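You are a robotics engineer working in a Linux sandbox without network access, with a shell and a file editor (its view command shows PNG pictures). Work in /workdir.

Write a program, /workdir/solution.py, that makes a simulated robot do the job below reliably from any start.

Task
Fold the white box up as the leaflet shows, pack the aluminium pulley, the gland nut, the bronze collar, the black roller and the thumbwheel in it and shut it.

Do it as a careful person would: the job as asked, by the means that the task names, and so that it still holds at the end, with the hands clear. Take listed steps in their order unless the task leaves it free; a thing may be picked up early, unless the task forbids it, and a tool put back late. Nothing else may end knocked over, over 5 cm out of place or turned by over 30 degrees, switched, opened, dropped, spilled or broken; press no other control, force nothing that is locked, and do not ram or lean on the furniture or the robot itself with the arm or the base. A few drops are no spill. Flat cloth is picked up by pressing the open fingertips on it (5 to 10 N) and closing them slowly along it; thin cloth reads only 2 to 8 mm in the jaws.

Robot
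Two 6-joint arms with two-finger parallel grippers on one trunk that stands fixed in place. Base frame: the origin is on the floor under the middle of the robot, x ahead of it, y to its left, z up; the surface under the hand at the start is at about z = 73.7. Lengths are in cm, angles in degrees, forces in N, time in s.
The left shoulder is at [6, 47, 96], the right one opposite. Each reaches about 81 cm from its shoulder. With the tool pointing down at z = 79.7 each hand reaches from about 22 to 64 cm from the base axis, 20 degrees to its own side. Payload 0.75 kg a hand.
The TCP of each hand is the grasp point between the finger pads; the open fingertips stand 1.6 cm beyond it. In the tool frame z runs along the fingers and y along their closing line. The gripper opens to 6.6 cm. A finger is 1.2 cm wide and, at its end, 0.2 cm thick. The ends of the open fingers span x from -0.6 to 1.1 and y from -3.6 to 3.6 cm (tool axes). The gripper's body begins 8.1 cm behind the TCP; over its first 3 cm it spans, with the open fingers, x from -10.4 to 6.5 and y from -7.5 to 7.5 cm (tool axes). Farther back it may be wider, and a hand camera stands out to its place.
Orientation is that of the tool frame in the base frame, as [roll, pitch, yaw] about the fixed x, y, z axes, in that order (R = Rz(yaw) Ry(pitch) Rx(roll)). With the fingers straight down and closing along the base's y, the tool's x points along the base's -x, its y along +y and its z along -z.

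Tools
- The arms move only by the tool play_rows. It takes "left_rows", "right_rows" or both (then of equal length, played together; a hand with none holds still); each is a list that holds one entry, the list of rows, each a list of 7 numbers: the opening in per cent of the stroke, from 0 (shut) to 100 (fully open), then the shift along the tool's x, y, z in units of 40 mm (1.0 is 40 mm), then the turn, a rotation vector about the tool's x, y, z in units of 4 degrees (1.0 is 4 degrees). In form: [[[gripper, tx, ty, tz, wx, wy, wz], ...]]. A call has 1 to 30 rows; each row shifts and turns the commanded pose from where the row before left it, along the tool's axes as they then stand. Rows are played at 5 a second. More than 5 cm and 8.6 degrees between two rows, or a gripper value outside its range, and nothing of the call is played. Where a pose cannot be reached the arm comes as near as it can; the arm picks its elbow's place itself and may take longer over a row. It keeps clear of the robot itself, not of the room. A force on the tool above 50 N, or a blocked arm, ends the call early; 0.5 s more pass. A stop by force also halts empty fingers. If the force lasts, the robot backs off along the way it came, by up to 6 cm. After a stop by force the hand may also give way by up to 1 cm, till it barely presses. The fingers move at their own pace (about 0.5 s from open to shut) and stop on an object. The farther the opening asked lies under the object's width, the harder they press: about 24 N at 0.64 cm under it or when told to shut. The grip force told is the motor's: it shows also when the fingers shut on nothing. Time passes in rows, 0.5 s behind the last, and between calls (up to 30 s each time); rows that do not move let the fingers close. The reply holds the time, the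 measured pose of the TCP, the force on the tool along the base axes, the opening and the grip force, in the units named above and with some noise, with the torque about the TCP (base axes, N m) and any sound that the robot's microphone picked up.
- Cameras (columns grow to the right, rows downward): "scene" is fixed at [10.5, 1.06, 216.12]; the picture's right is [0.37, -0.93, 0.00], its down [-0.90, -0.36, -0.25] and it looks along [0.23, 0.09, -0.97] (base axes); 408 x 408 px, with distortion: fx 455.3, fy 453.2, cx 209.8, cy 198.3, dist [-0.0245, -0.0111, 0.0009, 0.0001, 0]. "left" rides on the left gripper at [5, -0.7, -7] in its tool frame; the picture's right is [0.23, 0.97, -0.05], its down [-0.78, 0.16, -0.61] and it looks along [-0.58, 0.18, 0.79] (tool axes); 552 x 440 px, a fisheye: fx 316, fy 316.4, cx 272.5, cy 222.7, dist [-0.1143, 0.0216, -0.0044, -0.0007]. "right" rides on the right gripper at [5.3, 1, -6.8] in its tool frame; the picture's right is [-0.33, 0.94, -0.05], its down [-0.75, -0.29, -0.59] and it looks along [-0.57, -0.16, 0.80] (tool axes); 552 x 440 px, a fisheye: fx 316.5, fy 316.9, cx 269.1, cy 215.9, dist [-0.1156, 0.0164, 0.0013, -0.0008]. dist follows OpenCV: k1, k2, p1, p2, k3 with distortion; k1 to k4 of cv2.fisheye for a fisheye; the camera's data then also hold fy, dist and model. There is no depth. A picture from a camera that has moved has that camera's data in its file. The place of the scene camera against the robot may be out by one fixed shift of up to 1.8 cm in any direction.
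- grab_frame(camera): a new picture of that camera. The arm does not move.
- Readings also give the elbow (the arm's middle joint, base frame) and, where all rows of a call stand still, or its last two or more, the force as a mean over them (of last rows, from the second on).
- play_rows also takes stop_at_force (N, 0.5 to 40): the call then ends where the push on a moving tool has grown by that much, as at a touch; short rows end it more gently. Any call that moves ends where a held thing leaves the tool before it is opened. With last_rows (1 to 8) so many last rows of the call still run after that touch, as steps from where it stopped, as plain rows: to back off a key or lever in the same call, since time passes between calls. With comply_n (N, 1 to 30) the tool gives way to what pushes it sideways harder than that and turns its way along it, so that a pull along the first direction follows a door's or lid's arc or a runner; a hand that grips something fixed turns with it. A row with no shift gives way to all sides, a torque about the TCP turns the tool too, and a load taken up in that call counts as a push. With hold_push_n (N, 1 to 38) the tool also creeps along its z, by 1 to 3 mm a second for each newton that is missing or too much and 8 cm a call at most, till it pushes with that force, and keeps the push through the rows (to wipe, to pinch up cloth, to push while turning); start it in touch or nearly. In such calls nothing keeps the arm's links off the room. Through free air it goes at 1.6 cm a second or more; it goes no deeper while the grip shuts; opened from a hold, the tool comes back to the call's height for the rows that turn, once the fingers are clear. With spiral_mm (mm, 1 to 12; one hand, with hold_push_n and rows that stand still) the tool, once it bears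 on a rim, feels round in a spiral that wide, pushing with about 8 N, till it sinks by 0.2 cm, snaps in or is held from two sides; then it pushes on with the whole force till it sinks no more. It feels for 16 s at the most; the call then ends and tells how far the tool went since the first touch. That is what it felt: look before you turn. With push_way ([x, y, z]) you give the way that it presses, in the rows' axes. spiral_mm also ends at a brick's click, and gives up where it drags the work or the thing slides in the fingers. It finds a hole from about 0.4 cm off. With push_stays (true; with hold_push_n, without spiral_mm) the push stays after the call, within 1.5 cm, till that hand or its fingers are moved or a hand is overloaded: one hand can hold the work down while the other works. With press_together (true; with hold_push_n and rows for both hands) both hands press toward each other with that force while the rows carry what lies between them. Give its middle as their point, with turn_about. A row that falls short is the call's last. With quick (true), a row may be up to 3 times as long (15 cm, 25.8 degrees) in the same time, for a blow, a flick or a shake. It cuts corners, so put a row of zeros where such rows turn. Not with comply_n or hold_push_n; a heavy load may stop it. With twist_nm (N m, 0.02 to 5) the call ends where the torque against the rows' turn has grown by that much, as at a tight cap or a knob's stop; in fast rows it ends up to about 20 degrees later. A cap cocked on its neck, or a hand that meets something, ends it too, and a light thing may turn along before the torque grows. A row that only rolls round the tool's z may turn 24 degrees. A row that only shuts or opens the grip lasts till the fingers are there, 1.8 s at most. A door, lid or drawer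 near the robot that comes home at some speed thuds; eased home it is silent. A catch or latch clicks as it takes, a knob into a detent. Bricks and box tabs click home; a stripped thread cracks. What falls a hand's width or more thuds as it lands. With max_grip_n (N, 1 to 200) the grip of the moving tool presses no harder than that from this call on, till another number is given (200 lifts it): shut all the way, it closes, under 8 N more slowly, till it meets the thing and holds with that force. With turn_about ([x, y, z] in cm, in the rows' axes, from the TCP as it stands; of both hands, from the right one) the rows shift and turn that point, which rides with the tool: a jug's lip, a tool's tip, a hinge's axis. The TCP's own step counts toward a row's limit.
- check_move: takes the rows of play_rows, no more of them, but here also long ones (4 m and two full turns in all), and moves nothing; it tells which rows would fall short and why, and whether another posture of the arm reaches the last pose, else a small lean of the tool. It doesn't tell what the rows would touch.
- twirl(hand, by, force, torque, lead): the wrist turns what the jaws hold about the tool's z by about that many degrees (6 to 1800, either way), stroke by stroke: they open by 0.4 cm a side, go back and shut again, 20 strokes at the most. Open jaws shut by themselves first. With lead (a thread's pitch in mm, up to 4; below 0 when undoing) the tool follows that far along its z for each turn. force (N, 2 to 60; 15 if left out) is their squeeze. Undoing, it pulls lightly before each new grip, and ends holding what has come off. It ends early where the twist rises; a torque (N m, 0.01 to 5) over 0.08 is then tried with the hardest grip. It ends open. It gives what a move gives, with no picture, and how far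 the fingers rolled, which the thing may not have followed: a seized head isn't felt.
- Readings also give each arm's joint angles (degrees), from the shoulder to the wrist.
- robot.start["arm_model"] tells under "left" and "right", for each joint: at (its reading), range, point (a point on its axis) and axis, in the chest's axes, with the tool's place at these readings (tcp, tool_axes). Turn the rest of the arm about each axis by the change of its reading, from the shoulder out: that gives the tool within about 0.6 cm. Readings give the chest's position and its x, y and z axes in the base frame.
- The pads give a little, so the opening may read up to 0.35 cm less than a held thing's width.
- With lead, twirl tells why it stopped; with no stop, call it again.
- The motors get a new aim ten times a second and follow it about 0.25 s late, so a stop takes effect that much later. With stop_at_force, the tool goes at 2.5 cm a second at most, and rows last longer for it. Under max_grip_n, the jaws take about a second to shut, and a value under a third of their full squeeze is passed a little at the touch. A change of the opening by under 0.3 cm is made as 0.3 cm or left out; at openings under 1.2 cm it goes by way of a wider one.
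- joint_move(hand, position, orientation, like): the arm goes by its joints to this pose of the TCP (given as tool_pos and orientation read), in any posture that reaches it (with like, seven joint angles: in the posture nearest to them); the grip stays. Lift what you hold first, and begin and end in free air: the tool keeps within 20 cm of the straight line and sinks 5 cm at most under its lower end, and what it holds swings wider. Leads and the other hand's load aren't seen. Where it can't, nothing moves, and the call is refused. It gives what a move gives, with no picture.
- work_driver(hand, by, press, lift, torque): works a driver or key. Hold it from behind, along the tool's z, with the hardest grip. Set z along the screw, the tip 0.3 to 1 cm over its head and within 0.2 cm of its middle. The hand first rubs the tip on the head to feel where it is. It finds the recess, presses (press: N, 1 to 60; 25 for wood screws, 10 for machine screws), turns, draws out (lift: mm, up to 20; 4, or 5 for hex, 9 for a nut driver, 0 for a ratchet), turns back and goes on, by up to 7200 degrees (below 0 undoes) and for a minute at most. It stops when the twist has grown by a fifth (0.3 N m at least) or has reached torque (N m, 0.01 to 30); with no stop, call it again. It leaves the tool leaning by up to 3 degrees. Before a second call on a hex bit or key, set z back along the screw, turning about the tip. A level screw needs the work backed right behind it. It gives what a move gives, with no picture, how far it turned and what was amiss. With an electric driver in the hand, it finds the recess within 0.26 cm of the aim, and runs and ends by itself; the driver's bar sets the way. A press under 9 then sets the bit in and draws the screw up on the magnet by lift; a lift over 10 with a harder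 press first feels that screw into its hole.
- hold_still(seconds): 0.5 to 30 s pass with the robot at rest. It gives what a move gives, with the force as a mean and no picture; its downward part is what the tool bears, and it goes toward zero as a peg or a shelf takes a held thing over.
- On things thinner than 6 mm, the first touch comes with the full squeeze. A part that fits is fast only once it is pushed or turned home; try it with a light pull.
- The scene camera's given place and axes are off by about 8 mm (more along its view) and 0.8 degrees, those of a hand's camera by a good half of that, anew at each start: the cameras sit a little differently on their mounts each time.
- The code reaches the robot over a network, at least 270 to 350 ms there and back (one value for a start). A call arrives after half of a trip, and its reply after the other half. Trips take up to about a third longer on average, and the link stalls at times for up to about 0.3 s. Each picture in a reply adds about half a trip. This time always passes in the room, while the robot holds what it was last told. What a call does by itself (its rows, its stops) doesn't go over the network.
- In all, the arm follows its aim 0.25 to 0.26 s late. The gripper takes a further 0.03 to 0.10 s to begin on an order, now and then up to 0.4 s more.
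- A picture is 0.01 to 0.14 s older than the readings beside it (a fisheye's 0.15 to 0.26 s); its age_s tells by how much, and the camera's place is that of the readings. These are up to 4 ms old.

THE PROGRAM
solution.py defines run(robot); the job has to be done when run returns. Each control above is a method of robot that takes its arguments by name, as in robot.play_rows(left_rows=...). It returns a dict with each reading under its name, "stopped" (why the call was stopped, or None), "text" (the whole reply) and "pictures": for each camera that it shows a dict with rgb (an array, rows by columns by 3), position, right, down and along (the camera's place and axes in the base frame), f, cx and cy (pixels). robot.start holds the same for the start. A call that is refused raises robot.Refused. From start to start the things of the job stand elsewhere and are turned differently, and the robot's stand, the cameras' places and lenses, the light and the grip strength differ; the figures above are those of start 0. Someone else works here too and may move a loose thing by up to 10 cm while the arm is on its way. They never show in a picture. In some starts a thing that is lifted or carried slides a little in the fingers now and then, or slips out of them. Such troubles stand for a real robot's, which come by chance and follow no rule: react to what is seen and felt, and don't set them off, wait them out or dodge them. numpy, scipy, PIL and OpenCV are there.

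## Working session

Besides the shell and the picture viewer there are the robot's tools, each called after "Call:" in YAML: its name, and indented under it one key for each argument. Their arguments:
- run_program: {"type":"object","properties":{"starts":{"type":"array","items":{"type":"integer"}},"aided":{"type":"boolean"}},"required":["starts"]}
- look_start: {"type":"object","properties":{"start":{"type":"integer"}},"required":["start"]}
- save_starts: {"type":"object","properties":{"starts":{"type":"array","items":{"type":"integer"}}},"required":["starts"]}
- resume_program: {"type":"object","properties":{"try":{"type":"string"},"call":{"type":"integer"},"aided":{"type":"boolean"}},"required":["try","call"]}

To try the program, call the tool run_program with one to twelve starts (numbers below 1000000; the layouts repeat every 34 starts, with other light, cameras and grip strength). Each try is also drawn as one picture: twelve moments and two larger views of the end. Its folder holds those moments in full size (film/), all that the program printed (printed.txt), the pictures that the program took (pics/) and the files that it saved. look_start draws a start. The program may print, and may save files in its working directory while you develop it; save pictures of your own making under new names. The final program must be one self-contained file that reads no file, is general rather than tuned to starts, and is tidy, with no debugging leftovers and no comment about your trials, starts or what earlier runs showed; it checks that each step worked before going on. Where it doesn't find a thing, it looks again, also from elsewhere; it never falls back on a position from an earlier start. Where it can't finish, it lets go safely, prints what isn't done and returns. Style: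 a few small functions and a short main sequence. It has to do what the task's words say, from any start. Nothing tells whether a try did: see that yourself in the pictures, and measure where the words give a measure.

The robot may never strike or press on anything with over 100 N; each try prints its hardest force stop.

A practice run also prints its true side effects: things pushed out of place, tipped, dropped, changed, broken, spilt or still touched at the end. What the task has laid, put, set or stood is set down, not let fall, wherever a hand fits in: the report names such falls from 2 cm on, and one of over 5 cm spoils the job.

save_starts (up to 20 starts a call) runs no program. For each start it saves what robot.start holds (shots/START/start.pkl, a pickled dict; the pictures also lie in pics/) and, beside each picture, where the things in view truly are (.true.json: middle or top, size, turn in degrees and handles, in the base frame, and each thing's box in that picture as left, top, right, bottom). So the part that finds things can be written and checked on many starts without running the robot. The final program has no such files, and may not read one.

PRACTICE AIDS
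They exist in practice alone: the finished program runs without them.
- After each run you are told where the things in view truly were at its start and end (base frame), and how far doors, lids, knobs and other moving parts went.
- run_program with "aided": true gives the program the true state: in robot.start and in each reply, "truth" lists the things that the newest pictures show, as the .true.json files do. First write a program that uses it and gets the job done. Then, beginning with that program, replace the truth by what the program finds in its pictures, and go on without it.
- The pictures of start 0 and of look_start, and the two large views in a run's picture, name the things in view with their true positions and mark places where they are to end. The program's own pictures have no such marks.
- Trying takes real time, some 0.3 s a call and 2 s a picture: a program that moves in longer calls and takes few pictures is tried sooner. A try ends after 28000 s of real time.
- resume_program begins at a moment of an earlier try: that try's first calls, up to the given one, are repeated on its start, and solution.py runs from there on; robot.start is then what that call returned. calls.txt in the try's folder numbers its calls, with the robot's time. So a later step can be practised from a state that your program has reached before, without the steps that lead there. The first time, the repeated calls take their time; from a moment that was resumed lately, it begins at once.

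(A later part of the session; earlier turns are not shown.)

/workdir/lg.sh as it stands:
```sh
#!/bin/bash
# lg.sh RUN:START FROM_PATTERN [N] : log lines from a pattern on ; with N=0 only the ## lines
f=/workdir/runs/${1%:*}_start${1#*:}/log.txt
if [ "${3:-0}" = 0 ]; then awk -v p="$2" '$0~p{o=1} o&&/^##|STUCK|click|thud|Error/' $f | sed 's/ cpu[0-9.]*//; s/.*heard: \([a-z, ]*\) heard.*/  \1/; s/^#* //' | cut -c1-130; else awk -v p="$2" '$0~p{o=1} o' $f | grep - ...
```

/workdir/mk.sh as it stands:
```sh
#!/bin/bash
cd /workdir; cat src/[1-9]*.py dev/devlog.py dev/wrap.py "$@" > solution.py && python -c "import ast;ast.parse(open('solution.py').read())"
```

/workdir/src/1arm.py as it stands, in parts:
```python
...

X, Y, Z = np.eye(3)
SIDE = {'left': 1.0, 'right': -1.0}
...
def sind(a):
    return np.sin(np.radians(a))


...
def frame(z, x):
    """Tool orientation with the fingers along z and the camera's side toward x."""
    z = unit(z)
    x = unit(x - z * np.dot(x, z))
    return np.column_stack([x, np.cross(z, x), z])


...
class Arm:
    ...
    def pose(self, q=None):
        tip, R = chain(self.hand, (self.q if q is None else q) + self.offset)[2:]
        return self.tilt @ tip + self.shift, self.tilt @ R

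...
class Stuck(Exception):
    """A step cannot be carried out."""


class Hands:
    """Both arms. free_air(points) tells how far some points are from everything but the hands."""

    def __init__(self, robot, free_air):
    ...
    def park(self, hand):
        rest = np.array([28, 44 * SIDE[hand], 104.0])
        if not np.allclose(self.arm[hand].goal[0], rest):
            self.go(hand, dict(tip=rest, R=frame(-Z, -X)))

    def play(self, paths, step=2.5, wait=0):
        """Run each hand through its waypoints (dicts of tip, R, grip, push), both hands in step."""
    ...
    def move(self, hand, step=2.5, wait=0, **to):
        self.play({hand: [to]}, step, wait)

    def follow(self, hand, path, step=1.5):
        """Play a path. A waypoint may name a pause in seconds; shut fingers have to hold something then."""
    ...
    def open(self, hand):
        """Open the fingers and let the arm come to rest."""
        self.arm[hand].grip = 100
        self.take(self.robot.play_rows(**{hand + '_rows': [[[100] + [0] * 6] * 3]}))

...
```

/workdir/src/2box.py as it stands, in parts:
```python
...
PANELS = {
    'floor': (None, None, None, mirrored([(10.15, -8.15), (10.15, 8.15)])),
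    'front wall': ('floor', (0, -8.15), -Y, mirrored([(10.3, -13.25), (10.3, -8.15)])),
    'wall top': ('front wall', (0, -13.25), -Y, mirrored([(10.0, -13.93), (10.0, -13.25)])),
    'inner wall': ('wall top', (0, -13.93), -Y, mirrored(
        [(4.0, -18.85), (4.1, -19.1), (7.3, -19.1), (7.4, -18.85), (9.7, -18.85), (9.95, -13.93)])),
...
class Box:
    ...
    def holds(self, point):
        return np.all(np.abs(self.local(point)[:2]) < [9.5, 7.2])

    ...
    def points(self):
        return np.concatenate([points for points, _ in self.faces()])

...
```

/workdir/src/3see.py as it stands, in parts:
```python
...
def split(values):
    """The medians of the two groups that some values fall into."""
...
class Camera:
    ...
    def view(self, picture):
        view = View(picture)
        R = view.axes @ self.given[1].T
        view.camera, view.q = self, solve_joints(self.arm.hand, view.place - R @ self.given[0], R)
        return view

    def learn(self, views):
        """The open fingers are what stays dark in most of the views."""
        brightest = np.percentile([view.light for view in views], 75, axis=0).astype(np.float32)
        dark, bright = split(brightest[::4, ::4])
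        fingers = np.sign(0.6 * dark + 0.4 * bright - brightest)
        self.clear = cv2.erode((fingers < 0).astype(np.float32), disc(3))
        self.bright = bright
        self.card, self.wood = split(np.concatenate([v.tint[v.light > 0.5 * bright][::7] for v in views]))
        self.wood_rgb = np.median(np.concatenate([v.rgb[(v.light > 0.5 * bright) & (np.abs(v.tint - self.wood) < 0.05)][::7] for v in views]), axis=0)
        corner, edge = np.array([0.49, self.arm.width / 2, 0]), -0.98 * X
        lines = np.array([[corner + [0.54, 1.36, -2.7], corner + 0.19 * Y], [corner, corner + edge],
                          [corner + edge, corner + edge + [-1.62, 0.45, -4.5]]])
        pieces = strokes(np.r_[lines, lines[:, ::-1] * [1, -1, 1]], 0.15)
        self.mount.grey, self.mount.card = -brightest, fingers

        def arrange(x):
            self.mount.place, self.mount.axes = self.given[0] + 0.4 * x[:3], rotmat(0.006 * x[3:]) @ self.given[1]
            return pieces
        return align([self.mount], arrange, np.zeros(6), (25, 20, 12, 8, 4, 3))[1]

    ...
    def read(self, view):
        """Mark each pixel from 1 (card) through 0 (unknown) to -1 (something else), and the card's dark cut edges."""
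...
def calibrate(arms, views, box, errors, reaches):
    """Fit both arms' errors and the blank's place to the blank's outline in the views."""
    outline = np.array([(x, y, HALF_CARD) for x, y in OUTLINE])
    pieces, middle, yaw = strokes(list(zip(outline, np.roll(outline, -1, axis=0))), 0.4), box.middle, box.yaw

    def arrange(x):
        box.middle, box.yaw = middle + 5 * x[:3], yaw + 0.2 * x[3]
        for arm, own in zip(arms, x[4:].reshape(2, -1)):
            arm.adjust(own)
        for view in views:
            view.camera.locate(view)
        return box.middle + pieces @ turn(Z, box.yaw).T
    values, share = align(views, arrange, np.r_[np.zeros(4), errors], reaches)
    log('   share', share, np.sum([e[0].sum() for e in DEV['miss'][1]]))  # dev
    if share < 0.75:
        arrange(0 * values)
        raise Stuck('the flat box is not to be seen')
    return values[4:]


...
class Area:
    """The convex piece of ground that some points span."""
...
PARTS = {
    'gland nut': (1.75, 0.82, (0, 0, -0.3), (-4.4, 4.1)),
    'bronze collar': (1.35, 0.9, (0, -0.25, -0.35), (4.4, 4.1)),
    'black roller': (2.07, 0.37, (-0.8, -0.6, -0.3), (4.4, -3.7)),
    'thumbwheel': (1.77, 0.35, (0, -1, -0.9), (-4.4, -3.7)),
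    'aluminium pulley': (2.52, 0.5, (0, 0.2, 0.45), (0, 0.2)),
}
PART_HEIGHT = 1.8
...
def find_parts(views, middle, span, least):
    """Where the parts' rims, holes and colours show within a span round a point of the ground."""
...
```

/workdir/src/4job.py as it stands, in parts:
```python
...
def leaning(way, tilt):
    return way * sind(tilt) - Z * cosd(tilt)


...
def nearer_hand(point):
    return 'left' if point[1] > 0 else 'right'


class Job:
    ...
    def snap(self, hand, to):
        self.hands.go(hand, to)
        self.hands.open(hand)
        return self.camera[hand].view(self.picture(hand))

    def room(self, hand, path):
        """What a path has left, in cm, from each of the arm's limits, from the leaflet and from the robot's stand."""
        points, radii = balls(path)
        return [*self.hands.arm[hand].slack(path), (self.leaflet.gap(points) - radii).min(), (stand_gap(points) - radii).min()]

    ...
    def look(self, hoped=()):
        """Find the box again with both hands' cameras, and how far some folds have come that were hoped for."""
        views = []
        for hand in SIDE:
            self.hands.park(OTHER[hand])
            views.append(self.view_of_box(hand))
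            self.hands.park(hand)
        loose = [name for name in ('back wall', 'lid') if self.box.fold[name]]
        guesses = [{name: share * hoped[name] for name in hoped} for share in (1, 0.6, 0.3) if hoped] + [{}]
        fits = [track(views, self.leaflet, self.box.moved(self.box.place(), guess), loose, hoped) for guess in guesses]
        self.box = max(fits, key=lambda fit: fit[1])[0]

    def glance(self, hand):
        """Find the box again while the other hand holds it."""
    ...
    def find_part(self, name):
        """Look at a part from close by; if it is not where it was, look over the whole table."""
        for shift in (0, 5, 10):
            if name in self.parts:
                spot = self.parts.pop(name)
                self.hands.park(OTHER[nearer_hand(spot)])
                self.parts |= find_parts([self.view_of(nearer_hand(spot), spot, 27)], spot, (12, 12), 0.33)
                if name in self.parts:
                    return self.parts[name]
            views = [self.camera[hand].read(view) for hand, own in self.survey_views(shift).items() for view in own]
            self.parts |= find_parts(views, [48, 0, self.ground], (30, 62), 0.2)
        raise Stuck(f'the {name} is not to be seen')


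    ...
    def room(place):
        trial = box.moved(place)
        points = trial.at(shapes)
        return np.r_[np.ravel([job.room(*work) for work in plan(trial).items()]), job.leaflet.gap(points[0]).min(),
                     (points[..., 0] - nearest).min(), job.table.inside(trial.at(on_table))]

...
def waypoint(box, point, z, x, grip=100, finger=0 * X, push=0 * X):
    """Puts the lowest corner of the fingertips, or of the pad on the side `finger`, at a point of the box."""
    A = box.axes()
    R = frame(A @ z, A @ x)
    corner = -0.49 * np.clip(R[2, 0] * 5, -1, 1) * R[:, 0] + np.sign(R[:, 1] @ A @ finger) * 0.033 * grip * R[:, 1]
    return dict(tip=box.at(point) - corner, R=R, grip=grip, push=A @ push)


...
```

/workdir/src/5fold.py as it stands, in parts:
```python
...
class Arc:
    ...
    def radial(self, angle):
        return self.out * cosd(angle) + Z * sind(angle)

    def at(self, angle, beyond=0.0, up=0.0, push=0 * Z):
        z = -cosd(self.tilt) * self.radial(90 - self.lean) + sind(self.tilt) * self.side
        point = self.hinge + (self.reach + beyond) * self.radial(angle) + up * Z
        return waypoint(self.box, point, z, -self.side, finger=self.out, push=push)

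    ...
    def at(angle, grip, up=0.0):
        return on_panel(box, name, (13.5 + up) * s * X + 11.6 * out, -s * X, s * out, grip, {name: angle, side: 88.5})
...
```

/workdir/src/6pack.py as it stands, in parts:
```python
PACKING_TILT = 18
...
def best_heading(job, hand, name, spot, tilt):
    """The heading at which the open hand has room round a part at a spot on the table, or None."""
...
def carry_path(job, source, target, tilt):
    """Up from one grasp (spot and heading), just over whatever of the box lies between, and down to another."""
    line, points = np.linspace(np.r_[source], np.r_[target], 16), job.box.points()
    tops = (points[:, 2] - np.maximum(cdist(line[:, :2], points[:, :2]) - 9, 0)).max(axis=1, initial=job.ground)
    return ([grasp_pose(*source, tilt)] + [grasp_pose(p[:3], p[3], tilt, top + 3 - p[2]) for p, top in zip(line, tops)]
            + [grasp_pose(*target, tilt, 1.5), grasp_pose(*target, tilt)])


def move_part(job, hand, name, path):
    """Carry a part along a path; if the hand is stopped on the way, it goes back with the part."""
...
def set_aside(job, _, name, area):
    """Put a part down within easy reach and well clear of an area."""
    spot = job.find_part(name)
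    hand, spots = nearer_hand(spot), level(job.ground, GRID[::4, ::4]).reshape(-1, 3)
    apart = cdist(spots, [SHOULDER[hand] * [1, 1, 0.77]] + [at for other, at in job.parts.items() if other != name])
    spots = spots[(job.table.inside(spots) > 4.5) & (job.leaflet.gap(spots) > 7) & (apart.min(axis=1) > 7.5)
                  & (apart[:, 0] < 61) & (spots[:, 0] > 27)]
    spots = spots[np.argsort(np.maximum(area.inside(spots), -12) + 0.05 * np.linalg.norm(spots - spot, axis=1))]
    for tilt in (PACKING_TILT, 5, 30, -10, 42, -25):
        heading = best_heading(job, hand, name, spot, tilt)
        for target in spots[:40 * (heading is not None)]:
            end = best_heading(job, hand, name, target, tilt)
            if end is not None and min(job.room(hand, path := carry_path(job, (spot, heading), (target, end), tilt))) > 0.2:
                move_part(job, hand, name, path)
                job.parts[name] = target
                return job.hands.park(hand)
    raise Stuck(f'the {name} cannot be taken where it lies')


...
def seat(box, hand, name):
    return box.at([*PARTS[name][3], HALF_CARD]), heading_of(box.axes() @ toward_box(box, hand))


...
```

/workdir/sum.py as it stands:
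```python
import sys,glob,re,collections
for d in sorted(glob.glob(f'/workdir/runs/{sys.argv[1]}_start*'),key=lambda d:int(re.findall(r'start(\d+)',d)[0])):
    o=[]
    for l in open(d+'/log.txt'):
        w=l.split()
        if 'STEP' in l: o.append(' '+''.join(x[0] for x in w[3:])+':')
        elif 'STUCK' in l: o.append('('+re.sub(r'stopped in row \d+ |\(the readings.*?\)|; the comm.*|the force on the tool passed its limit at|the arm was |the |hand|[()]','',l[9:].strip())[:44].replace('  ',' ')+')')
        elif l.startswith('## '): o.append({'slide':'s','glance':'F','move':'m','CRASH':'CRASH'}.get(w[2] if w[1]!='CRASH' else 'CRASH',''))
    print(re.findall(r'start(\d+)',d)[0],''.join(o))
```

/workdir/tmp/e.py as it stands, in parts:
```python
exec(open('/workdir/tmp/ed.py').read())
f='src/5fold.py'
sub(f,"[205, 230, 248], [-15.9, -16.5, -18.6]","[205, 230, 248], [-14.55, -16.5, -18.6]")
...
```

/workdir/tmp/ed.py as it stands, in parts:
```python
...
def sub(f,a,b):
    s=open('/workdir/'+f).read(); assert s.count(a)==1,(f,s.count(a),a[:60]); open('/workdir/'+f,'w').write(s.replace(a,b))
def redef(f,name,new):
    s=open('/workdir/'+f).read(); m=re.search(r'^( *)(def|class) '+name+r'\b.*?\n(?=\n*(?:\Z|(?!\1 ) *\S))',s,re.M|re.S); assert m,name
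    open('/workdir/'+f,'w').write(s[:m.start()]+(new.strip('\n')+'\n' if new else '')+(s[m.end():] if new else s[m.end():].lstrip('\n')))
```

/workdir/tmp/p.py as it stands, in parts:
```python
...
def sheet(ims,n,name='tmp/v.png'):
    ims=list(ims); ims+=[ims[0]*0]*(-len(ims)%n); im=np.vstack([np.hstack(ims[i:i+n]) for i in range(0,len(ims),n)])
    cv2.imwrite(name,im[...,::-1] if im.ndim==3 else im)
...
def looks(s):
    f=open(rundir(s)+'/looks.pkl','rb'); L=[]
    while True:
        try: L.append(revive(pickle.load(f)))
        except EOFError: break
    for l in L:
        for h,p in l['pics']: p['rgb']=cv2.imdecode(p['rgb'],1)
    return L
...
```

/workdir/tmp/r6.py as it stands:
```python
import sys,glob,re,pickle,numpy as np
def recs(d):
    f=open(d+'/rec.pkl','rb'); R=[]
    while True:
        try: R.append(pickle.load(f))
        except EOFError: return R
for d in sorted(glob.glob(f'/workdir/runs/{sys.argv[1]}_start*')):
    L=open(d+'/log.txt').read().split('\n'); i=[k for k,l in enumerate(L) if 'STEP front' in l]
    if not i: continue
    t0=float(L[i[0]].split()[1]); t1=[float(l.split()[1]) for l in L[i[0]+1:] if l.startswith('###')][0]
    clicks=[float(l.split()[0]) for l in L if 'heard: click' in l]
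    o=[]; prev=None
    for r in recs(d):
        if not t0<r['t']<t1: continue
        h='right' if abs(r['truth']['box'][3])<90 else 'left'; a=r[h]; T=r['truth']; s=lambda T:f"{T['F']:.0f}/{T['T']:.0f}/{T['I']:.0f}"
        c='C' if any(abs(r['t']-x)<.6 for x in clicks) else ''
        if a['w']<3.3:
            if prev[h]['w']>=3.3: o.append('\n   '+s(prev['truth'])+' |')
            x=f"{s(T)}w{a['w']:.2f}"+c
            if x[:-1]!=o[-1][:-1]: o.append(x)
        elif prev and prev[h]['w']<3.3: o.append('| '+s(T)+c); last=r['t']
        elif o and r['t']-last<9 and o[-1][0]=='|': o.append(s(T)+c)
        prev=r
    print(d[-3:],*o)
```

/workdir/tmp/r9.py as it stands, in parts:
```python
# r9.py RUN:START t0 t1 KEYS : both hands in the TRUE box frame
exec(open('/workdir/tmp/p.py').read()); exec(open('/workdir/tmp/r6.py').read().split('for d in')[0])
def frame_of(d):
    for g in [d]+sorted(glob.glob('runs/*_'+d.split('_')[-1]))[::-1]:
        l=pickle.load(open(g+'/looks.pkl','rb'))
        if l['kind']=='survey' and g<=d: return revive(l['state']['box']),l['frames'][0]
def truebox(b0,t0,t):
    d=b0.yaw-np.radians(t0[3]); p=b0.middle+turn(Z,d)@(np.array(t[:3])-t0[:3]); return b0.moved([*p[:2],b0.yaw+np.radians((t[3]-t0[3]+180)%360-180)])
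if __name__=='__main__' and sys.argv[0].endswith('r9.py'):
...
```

View /workdir/tmp/v.png

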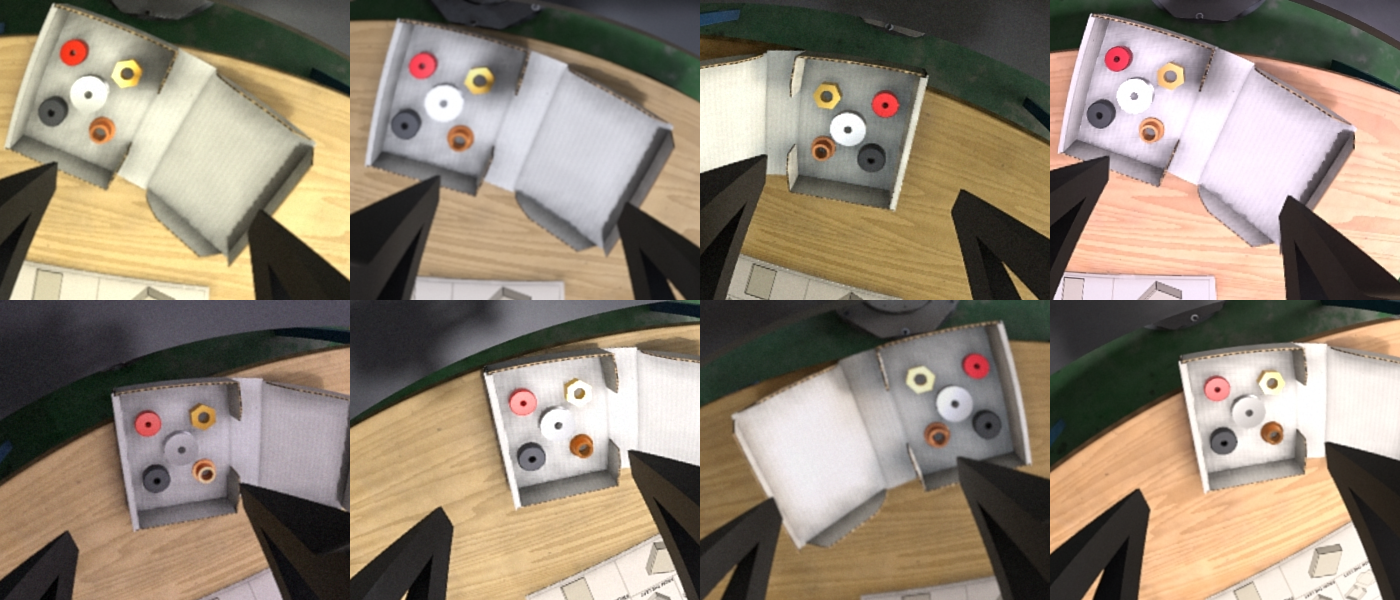

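```bash
cd /workdir && cat > tmp/e1.py <<'E'
from ed import *
A='src/1arm.py'; B='src/2box.py'; J='src/4job.py'; F='src/5fold.py'; P='src/6pack.py'; S='src/3see.py'
sub(S,'''    'gland nut': (1.75, 0.82, (0, 0, -0.3), (-4.4, 4.1)),''','''    'aluminium pulley': (2.52, 0.5, (0, 0.2, 0.45), (-4.3, -3.5)),
    'gland nut': (1.75, 0.82, (0, 0, -0.3), (-4.8, 4.3)),''')
sub(S,'''(0, -1, -0.9), (-4.4, -3.7)),
    'aluminium pulley': (2.52, 0.5, (0, 0.2, 0.45), (0, 0.2)),
''','''(0, -1, -0.9), (0.3, 0.7)),
''')
sub(S,"(4.4, 4.1))","(4.9, 4.3))"); sub(S,"(4.4, -3.7))","(4.6, -3.7))")
sub(J,'''        self.box = max(fits, key=lambda fit: fit[1])[0]
''','''        self.box = max(fits, key=lambda fit: fit[1])[0]
        return views
''')
sub(P,'''            hands.open(hand)
        raise
''','''            hands.open(hand)
        raise
    finally:
        job.parts[name] = np.r_[arm.pose()[0][:2], job.ground]
''')
sub(P,'''                job.parts[name] = target
''','')
redef(P,'pack','''
def put_in_box(job, attempt, name, spot):
    """Carry a part from a spot to its seat, by way of an easier spot if need be, and see that it is there."""
    if best_heading(job, nearer_hand(spot), name, spot, PACKING_TILT) is None:
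        if job.box.holds(spot):
            return
        set_aside(job, attempt, name, Area(job.box.points()))
        spot = job.find_part(name)
    hand = nearer_hand(spot)
    heading = best_heading(job, hand, name, spot, PACKING_TILT)
    if heading is None:
        raise Stuck(f'the {name} cannot be taken where it lies')
    path = carry_path(job, (spot, heading), seat(job.box, hand, name), PACKING_TILT)
    move_part(job, hand, name, path)
    job.hands.play({hand: [path[-3]]})
    job.hands.park(hand)
    seen = find_parts(job.look(), job.box.middle, (10, 10), 0.2)
    if name not in seen or not job.box.holds(seen[name]):
        raise Stuck(f'the {name} does not show in the box')


def pack(job, attempt, name):
    """A part that left the fingers inside the box and shows nowhere else is taken to be hidden in it."""
    if attempt:
        job.look()
    let_go_inside = attempt and name in job.parts and job.box.holds(job.parts[name])
    try:
        spot = job.find_part(name)
        if np.linalg.norm(spot - job.box.at([*PARTS[name][3], 0])) > 1.5:
            put_in_box(job, attempt, name, spot)
    except Unseen:
        if not let_go_inside:
            raise
    job.done.add(name)
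''')
sub(A,'''    """A step cannot be carried out."""
''','''    """A step cannot be carried out."""


class Unseen(Stuck):
    """A thing shows in none of the pictures."""
''')
sub(J,"raise Stuck(f'the {name} is not to be seen')","raise Unseen(f'the {name} is not to be seen')")
sub(S,"raise Stuck('the flat box is not","raise Unseen('the flat box is not")
def head(f,text):
    s=open('/workdir/'+f).read(); open('/workdir/'+f,'w').write(f'\n\n# ---- {text} ----\n\n'+s.lstrip('\n').rstrip('\n')+'\n')
head(B,'The box'); head(S,'Seeing'); head(J,'Finding things and finding room'); head(F,'Folding'); head(P,'Packing, and the job as a whole')
s=open('/workdir/'+A).read(); open('/workdir/'+A,'w').write('''"""Fold the white mailer box up, pack the five parts in it and shut it.

The hands' cameras find the flat blank, the leaflet and the parts, and the blank's outline calibrates both arms. For each fold
one hand holds the card down while the other works; the box is first slid, and parts are set aside, till both hands have room.
Lengths are in cm, forces in N, and angles in degrees except for joint angles and yaws, which are in radians.
"""
'''+s.replace("X, Y, Z = np.eye(3)","# ---- The arms ----\n\nX, Y, Z = np.eye(3)"))
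E
cd tmp && python e1.py && cd .. && ./final.sh && awk 'length>132 {print FILENAME":"FNR": "$0}' src/*.py | grep -v '# dev$' | cut -c5-; python -m pyflakes solution.py 2>&1 | head
```

```text
 1506  9489 72407 solution.py
2box.py:42: CUTS = {name: points[cdist(points[:, :2], rim(OUTLINE, 0.1)).min(axis=1) < 0.1] for name in PANELS for points in [rim(RIMS[name], 0.7)]}
3see.py:131:         self.wood_rgb = np.median(np.concatenate([v.rgb[(v.light > 0.5 * bright) & (np.abs(v.tint - self.wood) < 0.05)][::7] for v in views]), axis=0)
4job.py:56:             views[hand] = [self.snap(hand, dict(tip=np.array([x, s * (y + shift), 106.0]), R=frame([sind(ahead), -s * sind(inward), -1], -X)))
5fold.py:43:         return self.at(angle, np.interp(angle, [0, 50], [-0.3 - 0.2 * self.depth, -self.depth]), push=force * self.radial(angle + 90))
5fold.py:226:         return job.hands.play({hand: [waypoint(box, [0, -8.4, 3.5], leaning(Y, 35), -X, g, -Y, force * Y) for g in (85, 70, 55, 55)]})
python3.13: No module named pyflakes
```

```bash
cd /workdir && cat > tmp/e1.py <<'E'
from ed import *
A='src/1arm.py'; B='src/2box.py'; J='src/4job.py'; F='src/5fold.py'; P='src/6pack.py'; S='src/3see.py'
sub(B," < 0.1] for name in PANELS for"," < 0.1]\n        for name in PANELS for")
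sub(S,'''        self.card, self.wood = split(np.concatenate([v.tint[v.light > 0.5 * bright][::7] for v in views]))
        self.wood_rgb = np.median(np.concatenate([v.rgb[(v.light > 0.5 * bright) & (np.abs(v.tint - self.wood) < 0.05)][::7] for v in views]), axis=0)
''','''        lit = np.concatenate([np.dstack([view.rgb, view.tint])[view.light > 0.5 * bright][::7] for view in views])
        self.card, self.wood = split(lit[:, 3])
        self.wood_rgb = np.median(lit[np.abs(lit[:, 3] - self.wood) < 0.05, :3], axis=0)
''')
sub(J,"106.0]), R=frame([sind(ahead)","106.0]),\n                                                R=frame([sind(ahead)")
sub(F,'''        return self.at(angle, np.interp(angle, [0, 50], [-0.3 - 0.2 * self.depth, -self.depth]), push=force * self.radial(angle + 90))''','''        under = np.interp(angle, [0, 50], [0.3 + 0.2 * self.depth, self.depth])
        return self.at(angle, -under, push=force * self.radial(angle + 90))''')
sub(F,'''        return job.hands.play({hand: [waypoint(box, [0, -8.4, 3.5], leaning(Y, 35), -X, g, -Y, force * Y) for g in (85, 70, 55, 55)]})
''','''        job.hands.play({hand: [waypoint(box, [0, -8.4, 3.5], leaning(Y, 35), -X, g, -Y, force * Y) for g in (85, 70, 55, 55)]})
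        return
''')
E
cd tmp && python e1.py && cd .. && python tmp/r7.py 057:117 NUT; cat dev/y0.py dev/y4.py > dev/y10.py; cat >> dev/y10.py <<'E'
FIRST, LAST_STEP, ATTEMPTS = 11, 99, 4
DROPS = {'aluminium pulley': 5, 'gland nut': 15, 'bronze collar': 9}
real_move = move_part
def move_part(job, hand, name, path):
    if name not in DROPS or not job.box.holds(path[-1]['tip']): return real_move(job, hand, name, path)
    k = DROPS.pop(name); follow = job.hands.follow
    def lossy(h, p, step=1.5):
        if len(p) < 10: return follow(h, p, step)
        follow(h, p[:k], step); job.hands.move(h, grip=100, wait=4); job.hands.move(h, grip=0, wait=4); del job.hands.follow
        raise Stuck('test: let go on the way')
    job.hands.follow = lossy
    real_move(job, hand, name, path)
E
python mkx.py dev/y10.py 117
```

```text
057_start117 948.0 448
```

Call:
resume_program:
  try: "057_start117"
  call: 448
  aided: true

```text
start 117: the program ran to its end; ended at 1521 s after 412 calls; force stops 0; side effects: sample bush was dropped, not set down; sample gland was dropped, not set down; gland nut was let fall 8 cm into its place; bronze collar was let fall 15 cm into its place; picture: runs/062_start117/film.png
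truly, at the start (base frame, cm): white box middle [40.0, -10.8, 73.6], turned 0.0 degrees; aluminium pulley middle [48.7, -41.0, 74.4], turned -21.0 degrees; white box inside top [40.0, -10.7, 73.8], turned 0.0 degrees; gland nut middle [29.0, -46.1, 74.4], turned -105.0 degrees; bronze collar middle [50.5, 33.8, 74.5], turned 149.0 degrees; black roller middle [63.4, 38.6, 74.4], turned -47.0 degrees; thumbwheel middle [38.4, -36.8, 74.3], turned -54.0 degrees; white box inner wall middle [39.8, -27.3, 73.6], turned to -0.0 degrees (shut 90.0, open 0.0); white box wall top middle [39.9, -24.5, 73.6], turned to -0.0 degrees (shut 90.0, open 0.0); white box front wall middle [39.9, -21.6, 73.6], turned to -0.0 degrees (shut 90.0, open 0.0); white box left back ear middle [27.4, -0.1, 73.6], turned to 0.0 degrees (shut 90.0, open 0.0); white box left lid wing middle [28.5, 10.5, 73.6], turned to 0.0 degrees (shut 90.0, open 0.0); white box right front ear middle [52.6, -21.7, 73.6], turned to -0.0 degrees (shut 90.0, open 0.0); white box lid middle [40.1, 10.1, 73.6], turned to 0.0 degrees (shut 90.0, open 0.0); white box back wall middle [40.1, -0.1, 73.6], turned to -0.0 degrees (shut 90.0, open 0.0); white box left front ear middle [27.2, -21.5, 73.6], turned to -0.0 degrees (shut 90.0, open 0.0)
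truly, at the end (base frame, cm): white box middle [34.4, 1.8, 73.6], turned -2.0 degrees; aluminium pulley middle [29.8, -2.2, 74.7], turned 77.0 degrees; white box inside top [34.4, 2.0, 73.8], turned -2.0 degrees; gland nut middle [29.3, 6.3, 74.7], turned 60.0 degrees; black roller middle [63.4, 38.6, 74.4], turned -47.0 degrees; thumbwheel middle [38.4, -36.8, 74.3], turned -54.0 degrees; white box lid flap middle [35.4, 28.3, 83.4], turned to 67.9 degrees (shut 90.0, open 0.0); white box left lid wing middle [25.5, 21.6, 79.7], turned to 90.6 degrees (shut 90.0, open 0.0); white box lid middle [35.2, 21.8, 77.8], turned to 21.1 degrees (shut 90.0, open 0.0); white box right lid wing middle [44.8, 20.8, 79.7], turned to 90.4 degrees (shut 90.0, open 0.0); white box left back ear middle [27.4, 10.1, 76.2], turned to 85.6 degrees (shut 90.0, open 0.0)
truly, parts that move: white box inner wall turns from 90 (shut) to 0 (open) degrees: -0 at the start, -0 to 110.3 on the way, 98.7 at the end; white box wall top turns from 90 (shut) to 0 (open) degrees: -0 at the start, -0.2 to 97.4 on the way, 80.4 at the end; white box front wall turns from 90 (shut) to 0 (open) degrees: -0 at the start, -1.1 to 90.5 on the way, 89.5 at the end; white box left back ear turns from 90 (shut) to 0 (open) degrees: 0 at the start, -72.5 to 159.5 on the way, 85.6 at the end; white box left lid wing turns from 90 (shut) to 0 (open) degrees: 0 at the start, 0 to 154.6 on the way, 90.6 at the end; white box right front ear turns from 90 (shut) to 0 (open) degrees: -0 at the start, -74.9 to 157.8 on the way, 89.6 at the end; white box lid turns from 90 (shut) to 0 (open) degrees: 0 at the start, -0.1 to 52.6 on the way, 21.1 at the end; white box back wall turns from 90 (shut) to 0 (open) degrees: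 -0 at the start, -1 to 37.9 on the way, 6.7 at the end
, in find_part
    raise Unseen(f'the {name} is not to be seen')
<run_path>.Unseen: the bronze collar is not to be seen
```

```bash
cd /workdir && python sum.py 062; python - <<'E'
exec(open('/workdir/tmp/r9.py').read())
L=looks('062:117'); l=[l for l in L if l['kind']=='look'][-1]
sheet([p['rgb'][:330,60:500] for h,p in l['pics'][-2:]],2)
E
```

```text
117  P:m(test: let go on way)m N:m(test: let go on way)m C:m(test: let go on way)(bronze collar is not to be seen)(bronze collar is not to be seen)(bronze collar is not to be seen)CRASH
```

View /workdir/tmp/v.png

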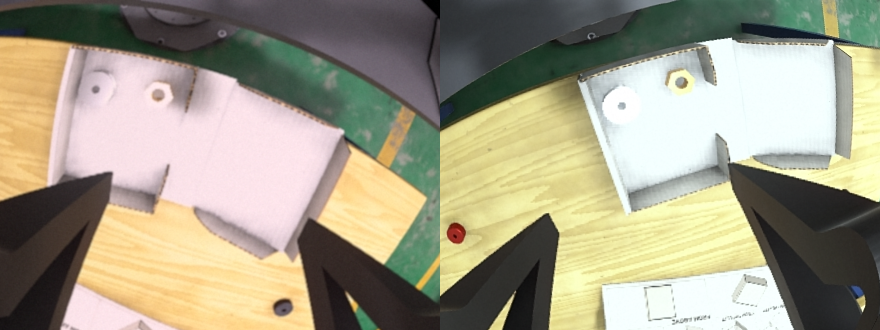

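```bash
cd /workdir && ./lg.sh 062:117 'STEP COLLAR' 16 | cut -c1-140; python - <<'E'
exec(open('/workdir/tmp/r9.py').read())
L=looks('062:117'); seen=None
for l in L:
    c=l['things'].get('bronze collar',{}); k=(tuple(c.get('centre',())),c.get('tilt'))
    if k!=seen: print(l['t'],k); seen=k
im=cv2.imread('runs/062_start117/film.png'); cv2.imwrite('tmp/v.png',im[:600])
E
```

```text
### 1100 STEP COLLAR
1102 l[16.4 39.9 18.8] e[-0.19 0.23 0.41] F[-13 2 -2] w6.6
## 1104 part collar[56 42]e[0.0 0.2] cpu0.1
## 1104 move bronze collar left [56 42 74] [39 5 74] tilt 18
1106 l[20.8 41.3 10.3] e[0.50 -0.28 0.96] F[2 -1 3] w6.6
1108 l[20.3 41.6 0.4] e[0.06 -0.02 0.06] F[-4 -0 3] w6.6
1115 l[12.1 21.4 16.3] e[-0.07 -0.07 -0.05] F[-10 5 -2] w3.6
1117 l[12.1 21.3 16.4] e[0.01 -0.20 0.07] F[-7 3 0] w6.6 Lid=21 B=7  heard: thud heard=thud
   STUCK test: let go on the way
1121 l[12.3 21.3 16.5] e[0.14 -0.22 0.15] F[-6 3 0] w6.5
1123 l[9.4 23.3 24.8] e[-0.06 -0.18 -0.66] F[1 -1 -4] w6.5
1124 l[-7.7 41.8 30.6] e[0.37 -0.22 0.24] F[6 -2 2] w6.5
## 1137 look p17 box[33.9 1.7 -1.3] err[-0.0 -0.1 0.7] B=10/7 Lid=19/21 cpu0.3
1139 l[9.3 19.5 18.8] e[-0.07 0.23 0.37] F[-10 7 -1] w6.5
1143 l[-6.4 44.1 32.5] e[0.43 -0.09 0.15] F[8 -2 4] w6.5
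1147 l[6.9 42.6 32.4] e[-0.32 0.10 0.05] F[-9 3 -5] w6.5
956 ((56.6, 41.9, 74.5), 0)
1137 ((44.5, 23.1, 74.5), 0)
```

View /workdir/tmp/v.png

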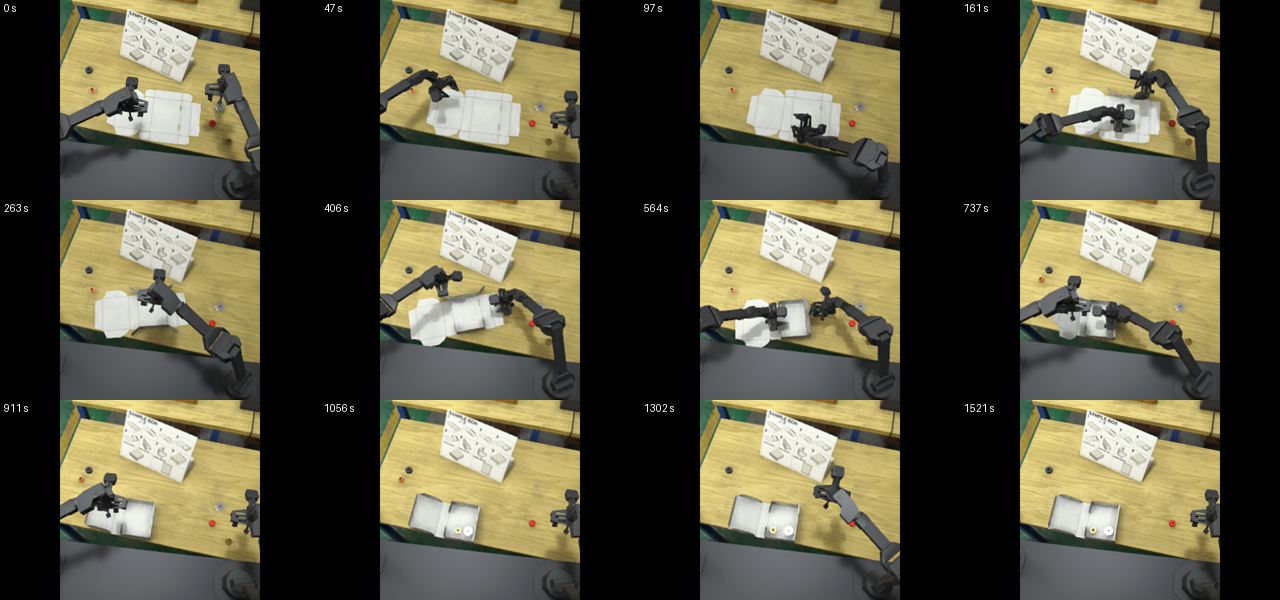

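```bash
cd /workdir
cp -r src bak/src_062; ./mk.sh; tail -3 solution.py
```

```text
    try: real_run(robot)
    except Exception: log('## CRASH', traceback.format_exc()); print(traceback.format_exc()[-600:])
    log('###', clock(), 'END')
```

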